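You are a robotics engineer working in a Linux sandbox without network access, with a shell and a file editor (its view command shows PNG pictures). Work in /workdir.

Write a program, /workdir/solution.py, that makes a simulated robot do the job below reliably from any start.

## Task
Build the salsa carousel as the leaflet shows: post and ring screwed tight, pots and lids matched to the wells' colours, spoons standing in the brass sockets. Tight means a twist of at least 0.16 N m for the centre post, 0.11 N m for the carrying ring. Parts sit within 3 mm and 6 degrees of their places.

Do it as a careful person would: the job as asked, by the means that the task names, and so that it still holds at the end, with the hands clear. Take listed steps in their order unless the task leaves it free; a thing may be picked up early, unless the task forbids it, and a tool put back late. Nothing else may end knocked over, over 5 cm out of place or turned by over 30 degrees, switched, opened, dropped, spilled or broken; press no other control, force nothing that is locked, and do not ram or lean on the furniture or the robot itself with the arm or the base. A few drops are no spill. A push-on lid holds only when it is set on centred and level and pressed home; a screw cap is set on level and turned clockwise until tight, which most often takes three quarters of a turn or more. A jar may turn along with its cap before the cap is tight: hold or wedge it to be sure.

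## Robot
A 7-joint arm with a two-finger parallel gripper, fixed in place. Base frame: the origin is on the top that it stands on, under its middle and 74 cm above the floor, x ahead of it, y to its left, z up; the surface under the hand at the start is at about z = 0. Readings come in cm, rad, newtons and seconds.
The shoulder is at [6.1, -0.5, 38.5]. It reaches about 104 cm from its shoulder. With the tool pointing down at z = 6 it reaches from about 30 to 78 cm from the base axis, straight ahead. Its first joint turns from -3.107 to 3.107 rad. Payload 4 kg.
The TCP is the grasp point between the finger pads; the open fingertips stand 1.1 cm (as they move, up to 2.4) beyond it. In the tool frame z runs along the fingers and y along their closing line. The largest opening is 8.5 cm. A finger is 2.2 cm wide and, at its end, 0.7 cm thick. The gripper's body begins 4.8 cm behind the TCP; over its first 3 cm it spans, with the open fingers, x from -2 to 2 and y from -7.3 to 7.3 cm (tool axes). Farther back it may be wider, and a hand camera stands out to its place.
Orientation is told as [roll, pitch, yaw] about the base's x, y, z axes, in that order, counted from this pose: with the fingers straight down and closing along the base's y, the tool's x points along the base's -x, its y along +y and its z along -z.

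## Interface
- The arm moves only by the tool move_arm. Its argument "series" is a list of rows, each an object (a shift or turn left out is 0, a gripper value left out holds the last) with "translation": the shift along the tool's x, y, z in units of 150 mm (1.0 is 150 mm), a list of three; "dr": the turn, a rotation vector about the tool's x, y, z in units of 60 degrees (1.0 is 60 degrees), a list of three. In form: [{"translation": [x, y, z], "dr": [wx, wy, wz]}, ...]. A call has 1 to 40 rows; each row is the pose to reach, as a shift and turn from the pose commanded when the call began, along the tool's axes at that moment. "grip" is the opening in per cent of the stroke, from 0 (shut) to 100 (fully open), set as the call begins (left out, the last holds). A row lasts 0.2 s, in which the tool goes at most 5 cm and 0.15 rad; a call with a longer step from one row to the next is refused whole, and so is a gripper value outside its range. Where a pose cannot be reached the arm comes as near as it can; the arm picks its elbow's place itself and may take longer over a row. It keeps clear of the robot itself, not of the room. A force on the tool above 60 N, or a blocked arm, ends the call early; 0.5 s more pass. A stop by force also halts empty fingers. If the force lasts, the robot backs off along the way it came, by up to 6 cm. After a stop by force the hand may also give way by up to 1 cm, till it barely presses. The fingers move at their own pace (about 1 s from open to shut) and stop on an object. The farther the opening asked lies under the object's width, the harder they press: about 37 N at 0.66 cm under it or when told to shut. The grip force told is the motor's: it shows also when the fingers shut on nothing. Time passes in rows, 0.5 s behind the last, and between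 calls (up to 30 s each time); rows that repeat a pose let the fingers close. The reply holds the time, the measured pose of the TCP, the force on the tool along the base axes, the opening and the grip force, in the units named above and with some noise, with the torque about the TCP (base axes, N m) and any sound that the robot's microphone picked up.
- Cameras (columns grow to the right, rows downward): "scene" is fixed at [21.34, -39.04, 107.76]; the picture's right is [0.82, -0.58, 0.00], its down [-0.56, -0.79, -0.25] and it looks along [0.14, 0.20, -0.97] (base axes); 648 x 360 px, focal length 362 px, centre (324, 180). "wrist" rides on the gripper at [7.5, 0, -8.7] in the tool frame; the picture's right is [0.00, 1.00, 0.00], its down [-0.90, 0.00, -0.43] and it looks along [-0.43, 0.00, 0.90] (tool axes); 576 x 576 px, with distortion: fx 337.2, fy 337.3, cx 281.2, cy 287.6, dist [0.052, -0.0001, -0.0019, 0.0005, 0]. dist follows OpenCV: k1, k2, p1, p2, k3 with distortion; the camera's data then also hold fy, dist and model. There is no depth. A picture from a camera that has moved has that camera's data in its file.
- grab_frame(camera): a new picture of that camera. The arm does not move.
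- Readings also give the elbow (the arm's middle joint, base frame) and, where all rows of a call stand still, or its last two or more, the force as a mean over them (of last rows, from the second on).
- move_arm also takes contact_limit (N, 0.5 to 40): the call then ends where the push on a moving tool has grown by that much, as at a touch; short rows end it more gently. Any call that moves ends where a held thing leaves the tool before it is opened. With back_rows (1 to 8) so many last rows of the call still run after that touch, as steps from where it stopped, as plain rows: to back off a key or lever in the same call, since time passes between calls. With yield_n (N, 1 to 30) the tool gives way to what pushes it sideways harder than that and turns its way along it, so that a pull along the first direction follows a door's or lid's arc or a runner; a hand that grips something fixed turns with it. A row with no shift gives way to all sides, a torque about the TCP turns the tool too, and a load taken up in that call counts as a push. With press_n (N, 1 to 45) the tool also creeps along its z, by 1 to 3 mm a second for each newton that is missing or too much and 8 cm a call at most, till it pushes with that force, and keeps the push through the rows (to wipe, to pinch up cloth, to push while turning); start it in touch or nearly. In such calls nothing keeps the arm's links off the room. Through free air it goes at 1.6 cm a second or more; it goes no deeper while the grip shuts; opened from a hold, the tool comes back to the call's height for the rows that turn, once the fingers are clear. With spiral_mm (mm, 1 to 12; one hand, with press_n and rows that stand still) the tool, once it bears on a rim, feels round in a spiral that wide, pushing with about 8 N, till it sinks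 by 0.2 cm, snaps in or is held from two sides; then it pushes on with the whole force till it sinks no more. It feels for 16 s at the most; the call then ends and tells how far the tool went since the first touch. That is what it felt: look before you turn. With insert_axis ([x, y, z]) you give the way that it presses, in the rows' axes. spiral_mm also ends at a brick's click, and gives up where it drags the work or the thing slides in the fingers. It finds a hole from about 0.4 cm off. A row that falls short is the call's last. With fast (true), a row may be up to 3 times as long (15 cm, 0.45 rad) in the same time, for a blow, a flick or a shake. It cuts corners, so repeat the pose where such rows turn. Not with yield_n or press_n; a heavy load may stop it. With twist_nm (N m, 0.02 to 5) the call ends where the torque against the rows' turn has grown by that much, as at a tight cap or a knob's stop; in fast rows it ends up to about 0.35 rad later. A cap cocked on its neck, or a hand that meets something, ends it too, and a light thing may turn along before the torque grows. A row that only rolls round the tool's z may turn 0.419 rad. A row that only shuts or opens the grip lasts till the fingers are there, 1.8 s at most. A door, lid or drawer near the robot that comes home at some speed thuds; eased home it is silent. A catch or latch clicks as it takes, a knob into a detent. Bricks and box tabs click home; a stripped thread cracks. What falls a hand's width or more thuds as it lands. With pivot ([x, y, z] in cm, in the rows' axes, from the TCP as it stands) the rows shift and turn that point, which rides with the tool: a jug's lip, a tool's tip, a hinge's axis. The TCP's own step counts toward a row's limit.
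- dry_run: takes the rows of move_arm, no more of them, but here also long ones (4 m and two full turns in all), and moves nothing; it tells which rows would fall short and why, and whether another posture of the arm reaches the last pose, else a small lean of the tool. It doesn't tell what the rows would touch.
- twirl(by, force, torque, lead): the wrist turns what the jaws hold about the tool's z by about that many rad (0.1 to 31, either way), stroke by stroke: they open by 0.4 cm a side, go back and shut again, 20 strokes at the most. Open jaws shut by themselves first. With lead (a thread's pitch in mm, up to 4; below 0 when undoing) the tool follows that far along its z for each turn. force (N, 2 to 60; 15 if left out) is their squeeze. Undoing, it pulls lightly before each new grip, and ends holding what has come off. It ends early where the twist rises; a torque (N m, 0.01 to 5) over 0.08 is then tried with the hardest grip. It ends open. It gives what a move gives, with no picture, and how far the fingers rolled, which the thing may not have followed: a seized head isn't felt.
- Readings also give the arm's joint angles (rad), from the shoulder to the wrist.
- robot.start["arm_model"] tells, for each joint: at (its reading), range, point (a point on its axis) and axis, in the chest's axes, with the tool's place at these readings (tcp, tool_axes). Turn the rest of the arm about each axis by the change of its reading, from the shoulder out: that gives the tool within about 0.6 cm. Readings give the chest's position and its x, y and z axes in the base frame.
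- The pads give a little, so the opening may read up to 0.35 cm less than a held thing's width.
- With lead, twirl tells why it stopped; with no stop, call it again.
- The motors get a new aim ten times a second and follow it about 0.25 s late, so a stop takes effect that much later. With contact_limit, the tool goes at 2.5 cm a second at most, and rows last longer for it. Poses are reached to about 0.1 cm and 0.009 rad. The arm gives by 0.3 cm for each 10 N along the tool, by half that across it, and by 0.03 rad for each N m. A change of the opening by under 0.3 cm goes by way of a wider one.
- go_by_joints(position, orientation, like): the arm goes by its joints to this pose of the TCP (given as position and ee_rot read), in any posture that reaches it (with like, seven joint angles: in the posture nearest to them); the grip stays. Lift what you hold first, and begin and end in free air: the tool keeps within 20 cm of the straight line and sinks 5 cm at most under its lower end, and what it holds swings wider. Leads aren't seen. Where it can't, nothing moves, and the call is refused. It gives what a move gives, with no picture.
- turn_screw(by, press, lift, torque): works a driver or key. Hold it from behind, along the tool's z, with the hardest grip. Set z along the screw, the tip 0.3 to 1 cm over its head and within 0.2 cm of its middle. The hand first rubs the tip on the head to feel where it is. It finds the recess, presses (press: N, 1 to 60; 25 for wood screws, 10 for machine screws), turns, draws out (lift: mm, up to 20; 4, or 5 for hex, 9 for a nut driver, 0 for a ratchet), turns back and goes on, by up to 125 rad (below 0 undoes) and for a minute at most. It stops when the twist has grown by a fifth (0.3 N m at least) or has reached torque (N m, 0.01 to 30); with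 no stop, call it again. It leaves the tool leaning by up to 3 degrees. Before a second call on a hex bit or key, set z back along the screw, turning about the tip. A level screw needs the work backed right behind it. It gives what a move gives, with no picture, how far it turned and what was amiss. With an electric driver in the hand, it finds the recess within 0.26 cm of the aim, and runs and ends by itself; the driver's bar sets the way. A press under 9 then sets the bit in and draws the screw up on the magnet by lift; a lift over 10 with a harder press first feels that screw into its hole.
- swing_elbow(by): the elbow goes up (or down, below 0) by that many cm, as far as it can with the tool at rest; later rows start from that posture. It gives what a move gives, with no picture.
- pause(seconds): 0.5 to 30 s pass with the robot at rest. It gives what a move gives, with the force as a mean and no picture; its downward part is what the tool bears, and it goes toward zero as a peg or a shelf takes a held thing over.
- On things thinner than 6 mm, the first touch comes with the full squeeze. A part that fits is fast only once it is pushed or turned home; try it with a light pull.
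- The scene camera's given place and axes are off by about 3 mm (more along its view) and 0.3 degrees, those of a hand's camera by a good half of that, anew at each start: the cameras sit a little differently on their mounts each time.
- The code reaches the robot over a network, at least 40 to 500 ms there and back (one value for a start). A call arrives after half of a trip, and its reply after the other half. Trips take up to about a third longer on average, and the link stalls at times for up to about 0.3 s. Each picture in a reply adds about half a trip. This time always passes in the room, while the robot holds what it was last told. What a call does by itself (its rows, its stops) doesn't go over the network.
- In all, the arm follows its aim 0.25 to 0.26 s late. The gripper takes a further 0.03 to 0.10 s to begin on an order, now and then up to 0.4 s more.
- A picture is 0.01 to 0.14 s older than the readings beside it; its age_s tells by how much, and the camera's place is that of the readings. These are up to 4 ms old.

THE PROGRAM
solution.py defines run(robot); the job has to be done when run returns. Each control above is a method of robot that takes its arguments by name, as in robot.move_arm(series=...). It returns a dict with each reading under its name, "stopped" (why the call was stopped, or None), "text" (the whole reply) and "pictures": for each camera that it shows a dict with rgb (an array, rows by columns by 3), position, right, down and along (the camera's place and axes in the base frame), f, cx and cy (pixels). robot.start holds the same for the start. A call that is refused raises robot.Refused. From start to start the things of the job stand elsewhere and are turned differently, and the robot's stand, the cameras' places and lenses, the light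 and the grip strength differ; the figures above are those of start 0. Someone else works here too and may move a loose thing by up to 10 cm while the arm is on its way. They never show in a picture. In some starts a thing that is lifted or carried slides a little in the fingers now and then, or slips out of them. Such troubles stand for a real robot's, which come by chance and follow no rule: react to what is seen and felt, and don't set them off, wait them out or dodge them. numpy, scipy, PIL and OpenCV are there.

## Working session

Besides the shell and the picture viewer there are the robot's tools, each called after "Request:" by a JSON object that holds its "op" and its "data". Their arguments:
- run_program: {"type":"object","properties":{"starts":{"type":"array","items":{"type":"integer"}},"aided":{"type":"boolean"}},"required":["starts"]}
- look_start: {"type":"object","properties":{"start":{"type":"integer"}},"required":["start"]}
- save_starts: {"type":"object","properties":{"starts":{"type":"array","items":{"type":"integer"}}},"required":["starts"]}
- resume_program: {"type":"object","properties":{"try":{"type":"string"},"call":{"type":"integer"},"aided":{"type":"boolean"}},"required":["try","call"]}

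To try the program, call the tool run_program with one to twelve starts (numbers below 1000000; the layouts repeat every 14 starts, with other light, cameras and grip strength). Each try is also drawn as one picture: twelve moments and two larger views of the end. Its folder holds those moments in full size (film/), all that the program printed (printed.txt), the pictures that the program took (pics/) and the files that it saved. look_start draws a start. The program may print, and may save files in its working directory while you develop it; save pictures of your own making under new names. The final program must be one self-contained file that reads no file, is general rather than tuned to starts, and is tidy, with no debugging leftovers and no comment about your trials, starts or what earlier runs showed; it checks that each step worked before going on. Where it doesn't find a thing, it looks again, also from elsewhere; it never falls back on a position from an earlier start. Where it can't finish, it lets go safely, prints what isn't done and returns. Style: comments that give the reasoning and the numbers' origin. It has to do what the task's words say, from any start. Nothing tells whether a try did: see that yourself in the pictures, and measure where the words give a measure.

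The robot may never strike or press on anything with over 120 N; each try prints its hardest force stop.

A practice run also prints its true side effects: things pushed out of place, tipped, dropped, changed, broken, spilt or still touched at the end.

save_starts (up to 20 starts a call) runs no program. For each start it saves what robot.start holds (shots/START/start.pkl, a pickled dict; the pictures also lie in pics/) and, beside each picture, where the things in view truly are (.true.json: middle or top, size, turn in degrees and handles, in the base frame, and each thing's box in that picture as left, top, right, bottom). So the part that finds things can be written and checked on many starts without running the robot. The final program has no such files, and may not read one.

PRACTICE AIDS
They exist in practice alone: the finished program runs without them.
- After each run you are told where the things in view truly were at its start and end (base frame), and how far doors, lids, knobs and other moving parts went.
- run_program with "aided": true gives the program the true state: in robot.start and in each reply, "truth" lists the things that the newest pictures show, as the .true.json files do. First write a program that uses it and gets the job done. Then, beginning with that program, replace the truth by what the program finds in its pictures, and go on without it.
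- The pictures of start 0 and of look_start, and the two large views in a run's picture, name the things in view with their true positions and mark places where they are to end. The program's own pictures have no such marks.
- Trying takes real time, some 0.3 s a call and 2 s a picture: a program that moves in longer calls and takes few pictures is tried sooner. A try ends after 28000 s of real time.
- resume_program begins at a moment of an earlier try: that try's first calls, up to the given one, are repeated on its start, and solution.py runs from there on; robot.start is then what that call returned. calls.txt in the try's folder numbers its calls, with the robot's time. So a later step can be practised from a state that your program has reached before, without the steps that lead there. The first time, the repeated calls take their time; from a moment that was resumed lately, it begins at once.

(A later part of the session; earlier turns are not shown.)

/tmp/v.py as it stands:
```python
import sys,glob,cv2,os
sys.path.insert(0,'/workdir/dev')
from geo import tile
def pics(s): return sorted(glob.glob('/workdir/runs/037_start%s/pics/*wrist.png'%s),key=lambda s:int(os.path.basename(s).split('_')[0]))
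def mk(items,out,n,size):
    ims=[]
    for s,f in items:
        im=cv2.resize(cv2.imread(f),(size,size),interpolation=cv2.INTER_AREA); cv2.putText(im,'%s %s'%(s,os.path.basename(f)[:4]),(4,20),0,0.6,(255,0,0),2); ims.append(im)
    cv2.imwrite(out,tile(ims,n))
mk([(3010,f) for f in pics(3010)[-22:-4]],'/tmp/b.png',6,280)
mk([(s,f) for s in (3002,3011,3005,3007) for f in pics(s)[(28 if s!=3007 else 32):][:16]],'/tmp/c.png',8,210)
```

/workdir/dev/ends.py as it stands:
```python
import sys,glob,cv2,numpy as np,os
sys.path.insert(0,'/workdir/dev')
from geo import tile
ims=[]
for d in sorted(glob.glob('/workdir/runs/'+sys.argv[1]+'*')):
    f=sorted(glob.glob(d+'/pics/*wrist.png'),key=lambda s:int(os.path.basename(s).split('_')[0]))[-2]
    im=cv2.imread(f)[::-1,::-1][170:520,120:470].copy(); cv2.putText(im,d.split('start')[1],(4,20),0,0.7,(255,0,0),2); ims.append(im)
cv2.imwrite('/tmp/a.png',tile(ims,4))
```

Request:
{"op": "run_program", "data": {"starts": [3012,3013,3014,3015,3016,3017,3018,3019,3020,3021,3022,3024], "aided": false}}

```text
start 3012: the program ran to its end; ended at 913 s after 537 calls; force stops 0; side effects: none; picture: runs/038_start3012/film.png
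truly, at the start (base frame, cm): carousel foot middle [31.6, 23.9, 3.9], turned -6.0 degrees; bearing ring middle [19.7, 40.9, 0.5], turned 88.0 degrees; salsa pot middle [49.9, 9.3, 2.6], turned 93.0 degrees; pot lid middle [68.7, 28.6, 1.7], turned 118.0 degrees; salsa spoon middle [47.7, 37.8, 6.0], turned 8.0 degrees; salsa pot middle [61.5, 10.4, 2.6], turned 69.0 degrees; pot lid middle [45.9, 28.0, 1.7], turned 93.0 degrees; salsa spoon middle [53.6, 38.6, 6.0], turned 8.0 degrees; salsa pot middle [35.1, 7.3, 2.6], turned 117.0 degrees; pot lid middle [46.3, 19.3, 1.7], turned 81.0 degrees; salsa spoon middle [59.6, 39.5, 6.0], turned 8.0 degrees; centre post middle [28.6, 39.4, 4.8], turned 117.0 degrees; carrying ring middle [40.9, 39.9, 2.7], turned 1.0 degrees
truly, at the end (base frame, cm): turntable middle [31.7, 23.9, 4.7], turned -46.0 degrees; salsa pot middle [25.8, 25.6, 6.2], turned -118.0 degrees; pot lid middle [25.7, 25.5, 9.9], turned 147.0 degrees; salsa spoon middle [29.9, 31.0, 9.6], turned -166.0 degrees; salsa pot middle [33.2, 17.8, 6.2], turned -22.0 degrees; pot lid middle [33.2, 17.9, 9.9], turned 2.0 degrees; salsa spoon middle [26.4, 18.7, 9.6], turned -46.0 degrees; salsa pot middle [36.2, 28.2, 6.2], turned 147.0 degrees; pot lid middle [36.1, 28.2, 9.9], turned 95.0 degrees; salsa spoon middle [38.8, 21.8, 9.6], turned 75.0 degrees; centre post middle [31.6, 23.9, 11.3], turned -146.0 degrees; carrying ring middle [31.6, 23.9, 17.7], turned -22.0 degrees; salsa carousel leaflet middle [34.6, 55.5, 13.3], turned 1.0 degrees; spoon block middle [53.6, 38.6, 1.5], turned 8.0 degrees
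centre post: tight at 0.22 N m
carrying ring: tight at 0.15 N m
The carousel is built.

start 3013: the program ran to its end; ended at 845 s after 500 calls; force stops 0; side effects: none; picture: runs/038_start3013/film.png
truly, at the start (base frame, cm): carousel foot middle [29.0, 24.2, 3.9], turned 4.0 degrees; bearing ring middle [19.2, 38.4, 0.5], turned 101.0 degrees; turntable middle [4.2, 31.5, 1.9], turned -6.0 degrees; salsa pot middle [54.2, 16.3, 2.6], turned 125.0 degrees; pot lid middle [63.9, 23.4, 1.7], turned 65.0 degrees; salsa spoon middle [47.1, 38.9, 6.0], turned -4.0 degrees; salsa pot middle [64.5, 13.6, 2.6], turned 109.0 degrees; pot lid middle [46.1, 29.5, 1.7], turned 81.0 degrees; salsa spoon middle [53.1, 38.5, 6.0], turned -4.0 degrees; salsa pot middle [42.3, 18.4, 2.6], turned 95.0 degrees; pot lid middle [54.5, 29.5, 1.7], turned 90.0 degrees; salsa spoon middle [59.0, 38.1, 6.0], turned -4.0 degrees; centre post middle [30.1, 39.4, 4.8], turned 77.0 degrees; carrying ring middle [39.4, 39.1, 2.7], turned 25.0 degrees; spoon block middle [53.1, 38.5, 1.5], turned -4.0 degrees; salsa carousel leaflet middle [32.6, 55.0, 13.3], turned 0.0 degrees
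truly, at the end (base frame, cm): turntable middle [28.9, 24.3, 4.7], turned -150.0 degrees; salsa pot middle [32.0, 29.5, 6.2], turned 170.0 degrees; pot lid middle [32.0, 29.6, 9.9], turned 139.0 degrees; salsa spoon middle [36.3, 24.2, 9.6], turned 89.0 degrees; salsa pot middle [22.7, 24.3, 6.2], turned -72.0 degrees; pot lid middle [22.8, 24.2, 9.9], turned -141.0 degrees; salsa spoon middle [25.2, 30.6, 9.6], turned -150.0 degrees; salsa pot middle [32.0, 18.9, 6.2], turned 35.0 degrees; pot lid middle [32.0, 18.9, 9.9], turned 15.0 degrees; salsa spoon middle [25.2, 17.9, 9.6], turned -31.0 degrees; centre post middle [29.0, 24.2, 11.3], turned 175.0 degrees; carrying ring middle [29.0, 24.2, 17.7], turned 154.0 degrees; salsa carousel leaflet middle [32.6, 55.0, 13.3], turned 0.0 degrees; spoon block middle [53.1, 38.5, 1.5], turned -3.0 degrees
centre post: tight at 0.25 N m
carrying ring: tight at 0.15 N m
The carousel is built.

start 3014: the program ran to its end; ended at 1064 s after 527 calls; force stops 0; side effects: none; picture: runs/038_start3014/film.png
truly, at the start (base frame, cm): carousel foot middle [30.2, 26.6, 3.9], turned 17.0 degrees; bearing ring middle [19.2, 41.1, 0.5], turned 83.0 degrees; turntable middle [4.9, 27.8, 1.9], turned 2.0 degrees; salsa pot middle [55.5, 18.3, 2.6], turned 61.0 degrees; pot lid middle [65.5, 34.9, 1.7], turned 70.0 degrees; salsa spoon middle [45.8, 38.1, 6.0], turned 8.0 degrees; salsa pot middle [65.5, 21.0, 2.6], turned 95.0 degrees; pot lid middle [46.0, 27.9, 1.7], turned 83.0 degrees; salsa spoon middle [51.8, 39.0, 6.0], turned 8.0 degrees; salsa pot middle [45.6, 19.2, 2.6], turned 76.0 degrees; pot lid middle [54.3, 30.7, 1.7], turned 87.0 degrees; salsa spoon middle [57.7, 39.8, 6.0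], turned 8.0 degrees; centre post middle [29.6, 41.6, 4.8], turned 97.0 degrees; carrying ring middle [37.0, 40.7, 2.7], turned -7.0 degrees; salsa carousel leaflet middle [28.8, 56.3, 13.3], turned 2.0 degrees; taco shell middle [-17.0, 39.5, 3.1], turned 0.0 degrees
truly, at the end (base frame, cm): turntable middle [30.3, 26.5, 4.7], turned -32.0 degrees; salsa pot middle [24.2, 26.7, 6.2], turned -165.0 degrees; pot lid middle [24.1, 26.7, 9.9], turned -59.0 degrees; salsa spoon middle [26.8, 33.0, 9.6], turned -152.0 degrees; salsa pot middle [33.3, 20.9, 6.2], turned 79.0 degrees; pot lid middle [33.3, 21.0, 9.9], turned 6.0 degrees; salsa spoon middle [26.5, 20.2, 9.6], turned -32.0 degrees; salsa pot middle [33.5, 31.7, 6.2], turned 105.0 degrees; pot lid middle [33.6, 31.6, 9.9], turned 131.0 degrees; salsa spoon middle [37.7, 26.2, 9.6], turned 88.0 degrees; centre post middle [30.3, 26.5, 11.3], turned -153.0 degrees; carrying ring middle [30.3, 26.5, 17.7], turned -25.0 degrees; salsa carousel leaflet middle [28.8, 56.3, 13.3], turned 2.0 degrees; spoon block middle [51.8, 39.0, 1.5], turned 8.0 degrees
centre post: tight at 0.22 N m
carrying ring: tight at 0.18 N m
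The carousel is built.

start 3015: the program ran to its end; ended at 767 s after 491 calls; force stops 0; side effects: none; picture: runs/038_start3015/film.png
truly, at the start (base frame, cm): carousel foot middle [29.0, 24.6, 3.9], turned 3.0 degrees; bearing ring middle [19.5, 41.3, 0.5], turned 85.0 degrees; turntable middle [4.2, 29.6, 1.9], turned 7.0 degrees; salsa pot middle [50.8, 6.9, 2.6], turned 99.0 degrees; pot lid middle [69.0, 29.4, 1.7], turned 79.0 degrees; salsa spoon middle [52.2, 37.9, 6.0], turned 17.0 degrees; salsa pot middle [54.4, 20.5, 2.6], turned 104.0 degrees; pot lid middle [42.6, 23.1, 1.7], turned 88.0 degrees; salsa spoon middle [58.0, 39.7, 6.0], turned 17.0 degrees; salsa pot middle [36.7, 10.0, 2.6], turned 80.0 degrees; pot lid middle [52.1, 29.6, 1.7], turned 109.0 degrees; salsa spoon middle [63.7, 41.4, 6.0], turned 17.0 degrees; centre post middle [26.2, 38.2, 4.8], turned 59.0 degrees; carrying ring middle [45.8, 37.8, 2.7], turned -21.0 degrees; salsa carousel leaflet middle [23.7, 55.7, 13.3], turned 0.0 degrees; spoon block middle [58.0, 39.7, 1.5], turned 17.0 degrees
truly, at the end (base frame, cm): turntable middle [29.0, 24.5, 4.7], turned -45.0 degrees; salsa pot middle [23.1, 26.2, 6.2], turned -112.0 degrees; pot lid middle [23.1, 26.2, 9.9], turned -26.0 degrees; salsa spoon middle [27.2, 31.7, 9.6], turned -165.0 degrees; salsa pot middle [30.5, 18.5, 6.2], turned -1.0 degrees; pot lid middle [30.5, 18.6, 9.9], turned 27.0 degrees; salsa spoon middle [23.7, 19.3, 9.6], turned -45.0 degrees; salsa pot middle [33.4, 28.9, 6.2], turned 110.0 degrees; pot lid middle [33.4, 28.9, 9.9], turned 168.0 degrees; salsa spoon middle [36.1, 22.5, 9.6], turned 75.0 degrees; centre post middle [29.0, 24.6, 11.3], turned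 158.0 degrees; carrying ring middle [29.0, 24.6, 17.7], turned 155.0 degrees; salsa carousel leaflet middle [23.7, 55.7, 13.3], turned 0.0 degrees
centre post: tight at 0.23 N m
carrying ring: tight at 0.16 N m
The carousel is built.

start 3016: the program ran to its end; ended at 875 s after 534 calls; force stops 0; side effects: none; picture: runs/038_start3016/film.png
truly, at the start (base frame, cm): carousel foot middle [30.5, 23.6, 3.9], turned 3.0 degrees; bearing ring middle [19.6, 37.5, 0.5], turned 112.0 degrees; turntable middle [3.0, 28.2, 1.9], turned 0.0 degrees; salsa pot middle [55.2, 14.1, 2.6], turned 65.0 degrees; pot lid middle [68.3, 31.6, 1.7], turned 88.0 degrees; salsa spoon middle [48.3, 38.1, 6.0], turned 10.0 degrees; salsa pot middle [65.5, 20.5, 2.6], turned 74.0 degrees; pot lid middle [45.8, 22.1, 1.7], turned 93.0 degrees; salsa spoon middle [54.2, 39.1, 6.0], turned 10.0 degrees; salsa pot middle [33.5, 9.4, 2.6], turned 105.0 degrees; pot lid middle [55.4, 27.5, 1.7], turned 90.0 degrees; salsa spoon middle [60.1, 40.1, 6.0], turned 10.0 degrees; centre post middle [18.2, 26.9, 4.8], turned 85.0 degrees; carrying ring middle [39.3, 36.2, 2.7], turned -27.0 degrees
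truly, at the end (base frame, cm): turntable middle [30.5, 23.6, 4.7], turned -44.0 degrees; salsa pot middle [24.5, 24.9, 6.2], turned -142.0 degrees; pot lid middle [24.5, 25.0, 9.9], turned -16.0 degrees; salsa spoon middle [28.4, 30.7, 9.6], turned -164.0 degrees; salsa pot middle [32.2, 17.7, 6.2], turned 46.0 degrees; pot lid middle [32.3, 17.7, 9.9], turned -5.0 degrees; salsa spoon middle [25.4, 18.2, 9.6], turned -43.0 degrees; salsa pot middle [34.7, 28.0, 6.2], turned -149.0 degrees; pot lid middle [34.7, 28.1, 9.9], turned 106.0 degrees; salsa spoon middle [37.7, 21.9, 9.6], turned 75.0 degrees; centre post middle [30.5, 23.6, 11.3], turned -179.0 degrees; carrying ring middle [30.5, 23.6, 17.7], turned -23.0 degrees; salsa carousel leaflet middle [39.6, 55.4, 13.3], turned -1.0 degrees; spoon block middle [54.1, 39.2, 1.5], turned 9.0 degrees
centre post: tight at 0.25 N m
carrying ring: tight at 0.15 N m
The carousel is built.

start 3017: the program ran to its end; ended at 842 s after 508 calls; force stops 0; side effects: none; picture: runs/038_start3017/film.png
truly, at the start (base frame, cm): carousel foot middle [28.5, 25.0, 3.9], turned -5.0 degrees; bearing ring middle [21.6, 39.8, 0.5], turned 94.0 degrees; turntable middle [2.9, 31.4, 1.9], turned 20.0 degrees; salsa pot middle [52.6, 13.3, 2.6], turned 86.0 degrees; pot lid middle [67.1, 34.4, 1.7], turned 100.0 degrees; salsa spoon middle [45.7, 40.4, 6.0], turned 2.0 degrees; salsa pot middle [63.3, 17.9, 2.6], turned 121.0 degrees; pot lid middle [45.4, 29.6, 1.7], turned 85.0 degrees; salsa spoon middle [51.7, 40.6, 6.0], turned 2.0 degrees; salsa pot middle [44.4, 14.7, 2.6], turned 105.0 degrees; pot lid middle [57.8, 32.3, 1.7], turned 89.0 degrees; salsa spoon middle [57.7, 40.9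, 6.0], turned 2.0 degrees; centre post middle [29.3, 41.4, 4.8], turned 98.0 degrees; carrying ring middle [38.9, 39.7, 2.7], turned -2.0 degrees; spoon block middle [51.7, 40.6, 1.5], turned 2.0 degrees; salsa carousel leaflet middle [37.2, 55.3, 13.3], turned 0.0 degrees
truly, at the end (base frame, cm): turntable middle [28.5, 25.0, 4.7], turned -30.0 degrees; salsa pot middle [22.3, 25.1, 6.2], turned -123.0 degrees; pot lid middle [22.4, 25.1, 9.9], turned 10.0 degrees; salsa spoon middle [24.8, 31.4, 9.6], turned -150.0 degrees; salsa pot middle [31.6, 19.7, 6.2], turned 1.0 degrees; pot lid middle [31.6, 19.8, 9.9], turned 25.0 degrees; salsa spoon middle [24.8, 18.5, 9.6], turned -30.0 degrees; salsa pot middle [31.5, 30.4, 6.2], turned 149.0 degrees; pot lid middle [31.5, 30.3, 9.9], turned 149.0 degrees; salsa spoon middle [35.9, 25.0, 9.6], turned 90.0 degrees; centre post middle [28.5, 25.0, 11.3], turned -133.0 degrees; carrying ring middle [28.5, 25.0, 17.7], turned -23.0 degrees; salsa carousel leaflet middle [37.2, 55.3, 13.3], turned 0.0 degrees; spoon block middle [51.6, 40.7, 1.5], turned 2.0 degrees
centre post: tight at 0.21 N m
carrying ring: tight at 0.15 N m
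The carousel is built.

start 3018: the program ran to its end; ended at 793 s after 507 calls; force stops 0; side effects: none; picture: runs/038_start3018/film.png
truly, at the start (base frame, cm): carousel foot middle [29.4, 23.8, 3.9], turned 3.0 degrees; bearing ring middle [19.0, 38.6, 0.5], turned 103.0 degrees; turntable middle [2.3, 32.0, 1.9], turned 5.0 degrees; salsa pot middle [54.2, 14.5, 2.6], turned 107.0 degrees; pot lid middle [64.0, 37.9, 1.7], turned 103.0 degrees; salsa spoon middle [40.9, 36.9, 6.0], turned 6.0 degrees; salsa pot middle [64.0, 17.9, 2.6], turned 103.0 degrees; pot lid middle [45.9, 27.0, 1.7], turned 99.0 degrees; salsa spoon middle [46.9, 37.6, 6.0], turned 6.0 degrees; salsa pot middle [41.9, 8.8, 2.6], turned 110.0 degrees; pot lid middle [58.9, 27.8, 1.7], turned 104.0 degrees; salsa spoon middle [52.8, 38.3, 6.0], turned 6.0 degrees; centre post middle [27.8, 41.8, 4.8], turned 92.0 degrees; carrying ring middle [33.2, 37.6, 2.7], turned -2.0 degrees
truly, at the end (base frame, cm): turntable middle [29.4, 23.7, 4.7], turned -45.0 degrees; salsa pot middle [23.4, 25.3, 6.2], turned -117.0 degrees; pot lid middle [23.4, 25.4, 9.9], turned -16.0 degrees; salsa spoon middle [27.4, 30.8, 9.6], turned -165.0 degrees; salsa pot middle [30.9, 17.7, 6.2], turned -16.0 degrees; pot lid middle [31.0, 17.7, 9.9], turned 24.0 degrees; salsa spoon middle [24.2, 18.4, 9.6], turned -45.0 degrees; salsa pot middle [33.8, 28.1, 6.2], turned 142.0 degrees; pot lid middle [33.7, 28.0, 9.9], turned 119.0 degrees; salsa spoon middle [36.6, 21.8, 9.6], turned 74.0 degrees; centre post middle [29.4, 23.8, 11.3], turned 161.0 degrees; carrying ring middle [29.4, 23.8, 17.7], turned -22.0 degrees; spoon block middle [46.8, 37.6, 1.5], turned 6.0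 degrees; salsa carousel leaflet middle [29.4, 55.8, 13.3], turned 1.0 degrees
centre post: tight at 0.21 N m
carrying ring: tight at 0.16 N m
The carousel is built.

start 3019: the program ran to its end; ended at 956 s after 510 calls; force stops 0; side effects: none; picture: runs/038_start3019/film.png
truly, at the start (base frame, cm): carousel foot middle [29.5, 24.7, 3.9], turned -6.0 degrees; bearing ring middle [21.5, 38.8, 0.5], turned 99.0 degrees; turntable middle [4.9, 33.0, 1.9], turned 5.0 degrees; salsa pot middle [53.1, 21.4, 2.6], turned 82.0 degrees; pot lid middle [66.9, 27.9, 1.7], turned 62.0 degrees; salsa spoon middle [50.8, 39.0, 6.0], turned 6.0 degrees; salsa pot middle [62.8, 11.6, 2.6], turned 123.0 degrees; pot lid middle [44.8, 22.3, 1.7], turned 99.0 degrees; salsa spoon middle [56.8, 39.6, 6.0], turned 6.0 degrees; salsa pot middle [34.2, 8.5, 2.6], turned 79.0 degrees; pot lid middle [49.1, 31.0, 1.7], turned 84.0 degrees; salsa spoon middle [62.7, 40.3, 6.0], turned 6.0 degrees; centre post middle [33.5, 42.9, 4.8], turned 99.0 degrees; carrying ring middle [42.1, 39.1, 2.7], turned -35.0 degrees; spoon block middle [56.8, 39.6, 1.5], turned 6.0 degrees; salsa carousel leaflet middle [32.5, 56.1, 13.3], turned -1.0 degrees
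truly, at the end (base frame, cm): turntable middle [29.6, 24.7, 4.7], turned -45.0 degrees; salsa pot middle [23.5, 26.3, 6.2], turned -143.0 degrees; pot lid middle [23.6, 26.3, 9.9], turned -58.0 degrees; salsa spoon middle [27.7, 31.9, 9.6], turned -164.0 degrees; salsa pot middle [31.2, 18.7, 6.2], turned 53.0 degrees; pot lid middle [31.3, 18.7, 9.9], turned -1.0 degrees; salsa spoon middle [24.4, 19.4, 9.6], turned -44.0 degrees; salsa pot middle [33.9, 29.1, 6.2], turned 110.0 degrees; pot lid middle [34.0, 29.0, 9.9], turned 159.0 degrees; salsa spoon middle [36.7, 22.9, 9.6], turned 75.0 degrees; centre post middle [29.6, 24.7, 11.3], turned -118.0 degrees; carrying ring middle [29.6, 24.7, 17.7], turned -23.0 degrees; salsa carousel leaflet middle [32.5, 56.1, 13.3], turned -1.0 degrees; spoon block middle [56.8, 39.7, 1.5], turned 6.0 degrees
centre post: tight at 0.23 N m
carrying ring: tight at 0.17 N m
The carousel is built.

start 3020: the program ran to its end; ended at 962 s after 499 calls; force stops 0; side effects: none; picture: runs/038_start3020/film.png
truly, at the start (base frame, cm): carousel foot middle [32.0, 27.4, 3.9], turned -3.0 degrees; bearing ring middle [20.3, 41.6, 0.5], turned 90.0 degrees; turntable middle [2.6, 31.2, 1.9], turned -18.0 degrees; salsa pot middle [46.7, 8.5, 2.6], turned 100.0 degrees; pot lid middle [68.0, 33.4, 1.7], turned 123.0 degrees; salsa spoon middle [47.5, 40.2, 6.0], turned 9.0 degrees; salsa pot middle [58.5, 18.1, 2.6], turned 82.0 degrees; pot lid middle [45.3, 31.8, 1.7], turned 84.0 degrees; salsa spoon middle [53.5, 41.2, 6.0], turned 9.0 degrees; salsa pot middle [49.6, 20.8, 2.6], turned 74.0 degrees; pot lid middle [54.5, 32.2, 1.7], turned 91.0 degrees; salsa spoon middle [59.4, 42.2,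 6.0], turned 9.0 degrees; centre post middle [18.4, 34.0, 4.8], turned 77.0 degrees; carrying ring middle [39.3, 39.9, 2.7], turned -5.0 degrees; salsa carousel leaflet middle [31.0, 55.7, 13.3], turned 1.0 degrees; spoon block middle [53.5, 41.2, 1.5], turned 9.0 degrees
truly, at the end (base frame, cm): turntable middle [32.1, 27.3, 4.7], turned -46.0 degrees; salsa pot middle [26.2, 29.0, 6.2], turned -111.0 degrees; pot lid middle [26.2, 29.0, 9.9], turned 25.0 degrees; salsa spoon middle [30.4, 34.5, 9.6], turned -165.0 degrees; salsa pot middle [33.6, 21.2, 6.2], turned -9.0 degrees; pot lid middle [33.6, 21.3, 9.9], turned 8.0 degrees; salsa spoon middle [26.8, 22.1, 9.6], turned -46.0 degrees; salsa pot middle [36.5, 31.6, 6.2], turned 87.0 degrees; pot lid middle [36.6, 31.6, 9.9], turned 120.0 degrees; salsa spoon middle [39.3, 25.2, 9.6], turned 74.0 degrees; centre post middle [32.1, 27.3, 11.3], turned 160.0 degrees; carrying ring middle [32.1, 27.3, 17.7], turned -25.0 degrees; salsa carousel leaflet middle [31.0, 55.7, 13.3], turned 1.0 degrees; spoon block middle [53.4, 41.2, 1.5], turned 9.0 degrees
centre post: tight at 0.22 N m
carrying ring: tight at 0.16 N m
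The carousel is built.

start 3021: the program ran to its end; ended at 816 s after 515 calls; force stops 0; side effects: none; picture: runs/038_start3021/film.png
truly, at the start (base frame, cm): carousel foot middle [29.2, 25.2, 3.9], turned 20.0 degrees; bearing ring middle [19.9, 41.5, 0.5], turned 90.0 degrees; turntable middle [4.1, 33.2, 1.9], turned 6.0 degrees; salsa pot middle [54.9, 15.6, 2.6], turned 70.0 degrees; pot lid middle [68.4, 31.4, 1.7], turned 87.0 degrees; salsa spoon middle [52.8, 38.9, 6.0], turned 9.0 degrees; salsa pot middle [63.6, 17.1, 2.6], turned 95.0 degrees; pot lid middle [45.7, 29.5, 1.7], turned 89.0 degrees; salsa spoon middle [58.7, 39.8, 6.0], turned 9.0 degrees; salsa pot middle [45.2, 19.5, 2.6], turned 92.0 degrees; pot lid middle [58.4, 31.5, 1.7], turned 103.0 degrees; salsa spoon middle [64.6, 40.8, 6.0], turned 9.0 degrees; centre post middle [29.9, 40.2, 4.8], turned 56.0 degrees; carrying ring middle [43.7, 37.8, 2.7], turned 15.0 degrees; spoon block middle [58.7, 39.8, 1.5], turned 9.0 degrees; salsa carousel leaflet middle [29.0, 55.6, 13.3], turned -1.0 degrees
truly, at the end (base frame, cm): turntable middle [29.2, 25.3, 4.7], turned -46.0 degrees; salsa pot middle [23.2, 27.0, 6.2], turned -144.0 degrees; pot lid middle [23.3, 27.1, 9.9], turned -18.0 degrees; salsa spoon middle [27.4, 32.5, 9.6], turned -165.0 degrees; salsa pot middle [30.7, 19.4, 6.2], turned -26.0 degrees; pot lid middle [30.8, 19.5, 9.9], turned -2.0 degrees; salsa spoon middle [23.8, 20.2, 9.6], turned -45.0 degrees; salsa pot middle [33.6, 29.7, 6.2], turned 106.0 degrees; pot lid middle [33.6, 29.6, 9.9], turned 163.0 degrees; salsa spoon middle [36.3, 23.4, 9.6], turned 74.0 degrees; centre post middle [29.2, 25.3, 11.3], turned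 151.0 degrees; carrying ring middle [29.2, 25.3, 17.7], turned -23.0 degrees; salsa carousel leaflet middle [29.0, 55.6, 13.3], turned -1.0 degrees
centre post: tight at 0.23 N m
carrying ring: tight at 0.16 N m
The carousel is built.

start 3022: the program ran to its end; ended at 864 s after 543 calls; force stops 0; side effects: none; picture: runs/038_start3022/film.png
truly, at the start (base frame, cm): carousel foot middle [29.7, 26.2, 3.9], turned -25.0 degrees; bearing ring middle [20.7, 41.8, 0.5], turned 90.0 degrees; turntable middle [5.8, 32.2, 1.9], turned 0.0 degrees; salsa pot middle [53.0, 16.0, 2.6], turned 77.0 degrees; pot lid middle [63.1, 21.2, 1.7], turned 93.0 degrees; salsa spoon middle [49.9, 37.9, 6.0], turned 0.0 degrees; salsa pot middle [63.3, 8.4, 2.6], turned 108.0 degrees; pot lid middle [45.3, 31.1, 1.7], turned 88.0 degrees; salsa spoon middle [55.9, 37.9, 6.0], turned 0.0 degrees; salsa pot middle [35.1, 7.4, 2.6], turned 107.0 degrees; pot lid middle [53.4, 29.0, 1.7], turned 84.0 degrees; salsa spoon middle [61.9, 38.0, 6.0], turned 0.0 degrees; centre post middle [27.5, 40.8, 4.8], turned 88.0 degrees; carrying ring middle [35.5, 40.1, 2.7], turned -3.0 degrees
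truly, at the end (base frame, cm): turntable middle [29.8, 26.1, 4.7], turned -16.0 degrees; salsa pot middle [23.8, 24.6, 6.2], turned -134.0 degrees; pot lid middle [23.9, 24.6, 9.9], turned -102.0 degrees; salsa spoon middle [24.6, 31.5, 9.6], turned -135.0 degrees; salsa pot middle [34.2, 21.7, 6.2], turned 48.0 degrees; pot lid middle [34.1, 21.8, 9.9], turned 103.0 degrees; salsa spoon middle [27.8, 19.0, 9.6], turned -15.0 degrees; salsa pot middle [31.5, 32.1, 6.2], turned 167.0 degrees; pot lid middle [31.4, 32.1, 9.9], turned 158.0 degrees; salsa spoon middle [36.9, 28.0, 9.6], turned 104.0 degrees; centre post middle [29.8, 26.2, 11.3], turned 162.0 degrees; carrying ring middle [29.8, 26.2, 17.7], turned 159.0 degrees; salsa carousel leaflet middle [30.9, 56.2, 13.3], turned 1.0 degrees; spoon block middle [55.8, 38.0, 1.5], turned 0.0 degrees
centre post: it has slid in the fingers
centre post: tight at 0.24 N m
carrying ring: tight at 0.15 N m
The carousel is built.

start 3024: the program ran to its end; ended at 895 s after 498 calls; force stops 0; side effects: none; picture: runs/038_start3024/film.png
truly, at the start (base frame, cm): carousel foot middle [36.0, -5.9, 3.9], turned -35.0 degrees; bearing ring middle [42.1, 13.7, 0.5], turned 63.0 degrees; turntable middle [24.0, 18.0, 1.9], turned -42.0 degrees; salsa pot middle [39.2, -31.3, 2.6], turned 49.0 degrees; pot lid middle [56.7, -33.5, 1.7], turned 63.0 degrees; salsa spoon middle [61.5, -8.2, 6.0], turned -19.0 degrees; salsa pot middle [49.7, -40.4, 2.6], turned 15.0 degrees; pot lid middle [51.9, -12.6, 1.7], turned 27.0 degrees; salsa spoon middle [67.1, -10.1, 6.0], turned -19.0 degrees; salsa pot middle [46.3, -21.2, 2.6], turned 41.0 degrees; pot lid middle [59.9, -18.5, 1.7],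 turned 50.0 degrees; salsa spoon middle [72.8, -12.1, 6.0], turned -19.0 degrees; centre post middle [45.9, 6.9, 4.8], turned 49.0 degrees; carrying ring middle [52.4, 1.5, 2.7], turned -74.0 degrees; salsa carousel leaflet middle [55.4, 22.6, 13.3], turned -45.0 degrees; spoon block middle [67.1, -10.1, 1.5], turned -19.0 degrees
truly, at the end (base frame, cm): turntable middle [36.1, -6.0, 4.7], turned -120.0 degrees; salsa pot middle [36.1, 0.3, 6.2], turned -176.0 degrees; pot lid middle [36.1, 0.2, 9.9], turned -177.0 degrees; salsa spoon middle [36.0, -13.3, 9.6], turned -1.0 degrees; salsa pot middle [30.7, -9.1, 6.2], turned -45.0 degrees; pot lid middle [30.8, -9.1, 9.9], turned -63.0 degrees; salsa spoon middle [29.7, -2.2, 9.6], turned -121.0 degrees; salsa pot middle [41.4, -9.2, 6.2], turned 41.0 degrees; pot lid middle [41.3, -9.1, 9.9], turned 34.0 degrees; salsa spoon middle [42.5, -2.3, 9.6], turned 120.0 degrees; centre post middle [36.0, -5.9, 11.3], turned 130.0 degrees; carrying ring middle [36.0, -5.9, 17.7], turned 95.0 degrees; salsa carousel leaflet middle [55.4, 22.6, 13.3], turned -45.0 degrees; spoon block middle [67.1, -10.1, 1.5], turned -19.0 degrees
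centre post: tight at 0.22 N m
carrying ring: tight at 0.15 N m
The carousel is built.
```

```bash
cd /workdir && cp solution.py dev/solution_038.py && cmp solution.py runs/038_start3024/solution.py && echo same && python dev/ends.py 038_ && cat > /tmp/m.py <<'E'
import numpy as np
D={
3012:((31.7,23.9,-46),[(25.8,25.6),(33.2,17.8),(36.2,28.2)],[(25.7,25.5),(33.2,17.9),(36.1,28.2)],[(29.9,31.0,-166),(26.4,18.7,-46),(38.8,21.8,75)],(31.6,23.9)),
3013:((28.9,24.3,-150),[(32.0,29.5),(22.7,24.3),(32.0,18.9)],[(32.0,29.6),(22.8,24.2),(32.0,18.9)],[(36.3,24.2,89),(25.2,30.6,-150),(25.2,17.9,-31)],(29.0,24.2)),
3014:((30.3,26.5,-32),[(24.2,26.7),(33.3,20.9),(33.5,31.7)],[(24.1,26.7),(33.3,21.0),(33.6,31.6)],[(26.8,33.0,-152),(26.5,20.2,-32),(37.7,26.2,88)],(30.3,26.5)),
3015:((29.0,24.5,-45),[(23.1,26.2),(30.5,18.5),(33.4,28.9)],[(23.1,26.2),(30.5,18.6),(33.4,28.9)],[(27.2,31.7,-165),(23.7,19.3,-45),(36.1,22.5,75)],(29.0,24.6)),
3016:((30.5,23.6,-44),[(24.5,24.9),(32.2,17.7),(34.7,28.0)],[(24.5,25.0),(32.3,17.7),(34.7,28.1)],[(28.4,30.7,-164),(25.4,18.2,-43),(37.7,21.9,75)],(30.5,23.6)),
3017:((28.5,25.0,-30),[(22.3,25.1),(31.6,19.7),(31.5,30.4)],[(22.4,25.1),(31.6,19.8),(31.5,30.3)],[(24.8,31.4,-150),(24.8,18.5,-30),(35.9,25.0,90)],(28.5,25.0)),
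3018:((29.4,23.7,-45),[(23.4,25.3),(30.9,17.7),(33.8,28.1)],[(23.4,25.4),(31.0,17.7),(33.7,28.0)],[(27.4,30.8,-165),(24.2,18.4,-45),(36.6,21.8,74)],(29.4,23.8)),
3019:((29.6,24.7,-45),[(23.5,26.3),(31.2,18.7),(33.9,29.1)],[(23.6,26.3),(31.3,18.7),(34.0,29.0)],[(27.7,31.9,-164),(24.4,19.4,-44),(36.7,22.9,75)],(29.6,24.7)),
3020:((32.1,27.3,-46),[(26.2,29.0),(33.6,21.2),(36.5,31.6)],[(26.2,29.0),(33.6,21.3),(36.6,31.6)],[(30.4,34.5,-165),(26.8,22.1,-46),(39.3,25.2,74)],(32.1,27.3)),
3021:((29.2,25.3,-46),[(23.2,27.0),(30.7,19.4),(33.6,29.7)],[(23.3,27.1),(30.8,19.5),(33.6,29.6)],[(27.4,32.5,-165),(23.8,20.2,-45),(36.3,23.4,74)],(29.2,25.3)),
3022:((29.8,26.1,-16),[(23.8,24.6),(34.2,21.7),(31.5,32.1)],[(23.9,24.6),(34.1,21.8),(31.4,32.1)],[(24.6,31.5,-135),(27.8,19.0,-15),(36.9,28.0,104)],(29.8,26.2)),
3024:((36.1,-6.0,-120),[(36.1,0.3),(30.7,-9.1),(41.4,-9.2)],[(36.1,0.2),(30.8,-9.1),(41.3,-9.1)],[(36.0,-13.3,-1),(29.7,-2.2,-121),(42.5,-2.3,120)],(36.0,-5.9)),
}
for s,(t,pots,lids,sp,post) in D.items():
    c=np.array(t[:2]); a=np.radians(t[2]+210+np.arange(3)*120)   # red, green, yellow well: the order of the listing
    wells=c+6.2*np.c_[np.cos(a),np.sin(a)]; b=a+np.pi/3; socks=c+7.4*np.c_[np.cos(b),np.sin(b)]
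    own=lambda P:10*np.linalg.norm(wells-P,axis=1).max()
    print(s,'pots %.1f lids %.1f spoons %.1f post %.1f mm'%(own(pots),own(lids),10*max(np.linalg.norm(socks-p[:2],axis=1).min() for p in sp),10*np.linalg.norm(c-post)),'spoon turn',max(abs((p[2]-t[2]+60)%120-60) for p in sp))
E
python /tmp/m.py; for d in runs/038_*; do echo $d $(ls $d/pics/*wrist.png | wc -l); done
sed -i 's/037_/038_/; /^mk(/d' /tmp/v.py; echo "mk([(3022,f) for f in pics(3022)[18:42]],'/tmp/b.png',8,200)" >> /tmp/v.py; python /tmp/v.py
```

```text
same
3012 pots 0.8 lids 1.2 spoons 0.8 post 1.0 mm spoon turn 1
3013 pots 1.7 lids 1.4 spoons 1.1 post 1.4 mm spoon turn 1
3014 pots 1.5 lids 1.6 spoons 1.2 post 0.0 mm spoon turn 0
3015 pots 1.3 lids 1.4 spoons 1.3 post 1.0 mm spoon turn 0
3016 pots 2.0 lids 1.1 spoons 0.9 post 0.0 mm spoon turn 1
3017 pots 1.0 lids 1.7 spoons 0.9 post 0.0 mm spoon turn 0
3018 pots 1.1 lids 1.2 spoons 1.0 post 1.0 mm spoon turn 1
3019 pots 1.1 lids 1.0 spoons 1.2 post 0.0 mm spoon turn 1
3020 pots 0.8 lids 0.6 spoons 1.1 post 0.0 mm spoon turn 1
3021 pots 1.2 lids 2.4 spoons 1.4 post 0.0 mm spoon turn 1
3022 pots 1.1 lids 1.6 spoons 1.4 post 1.0 mm spoon turn 1
3024 pots 1.2 lids 1.7 spoons 1.4 post 1.4 mm spoon turn 1
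runs/038_start3012 82
runs/038_start3013 88
runs/038_start3014 77
runs/038_start3015 76
runs/038_start3016 87
runs/038_start3017 80
runs/038_start3018 86
runs/038_start3019 80
runs/038_start3020 84
runs/038_start3021 92
runs/038_start3022 88
runs/038_start3024 74
```

View /tmp/a.png

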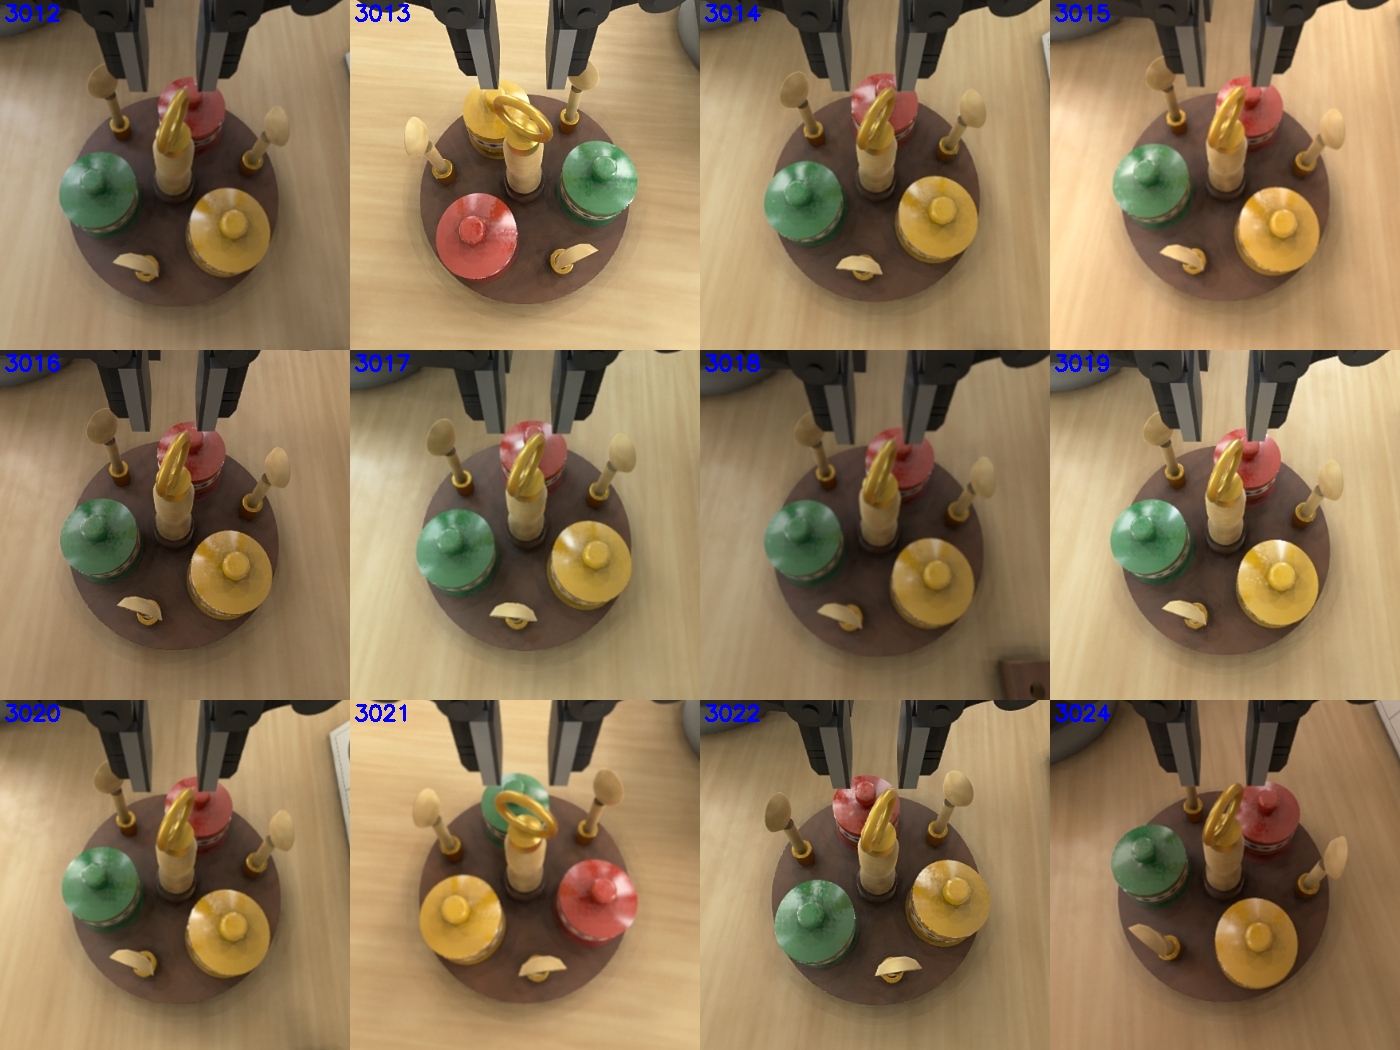

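View /tmp/b.png

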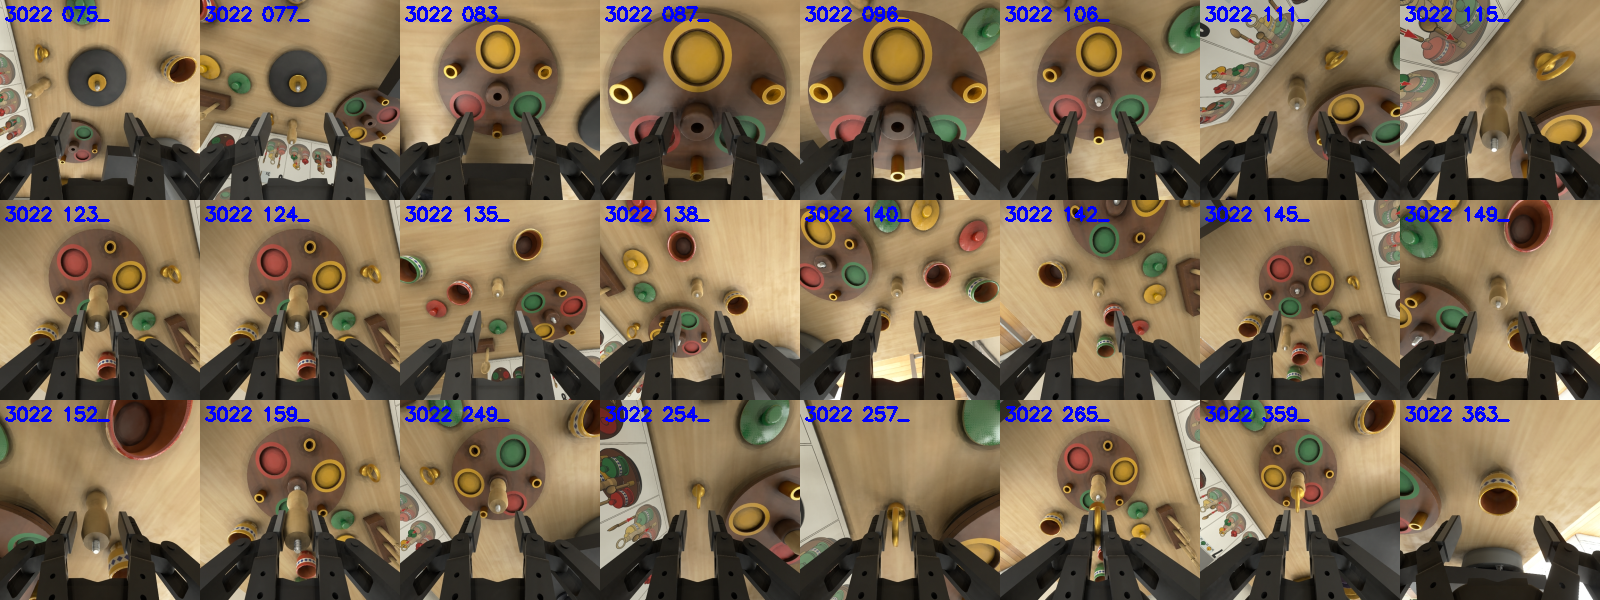

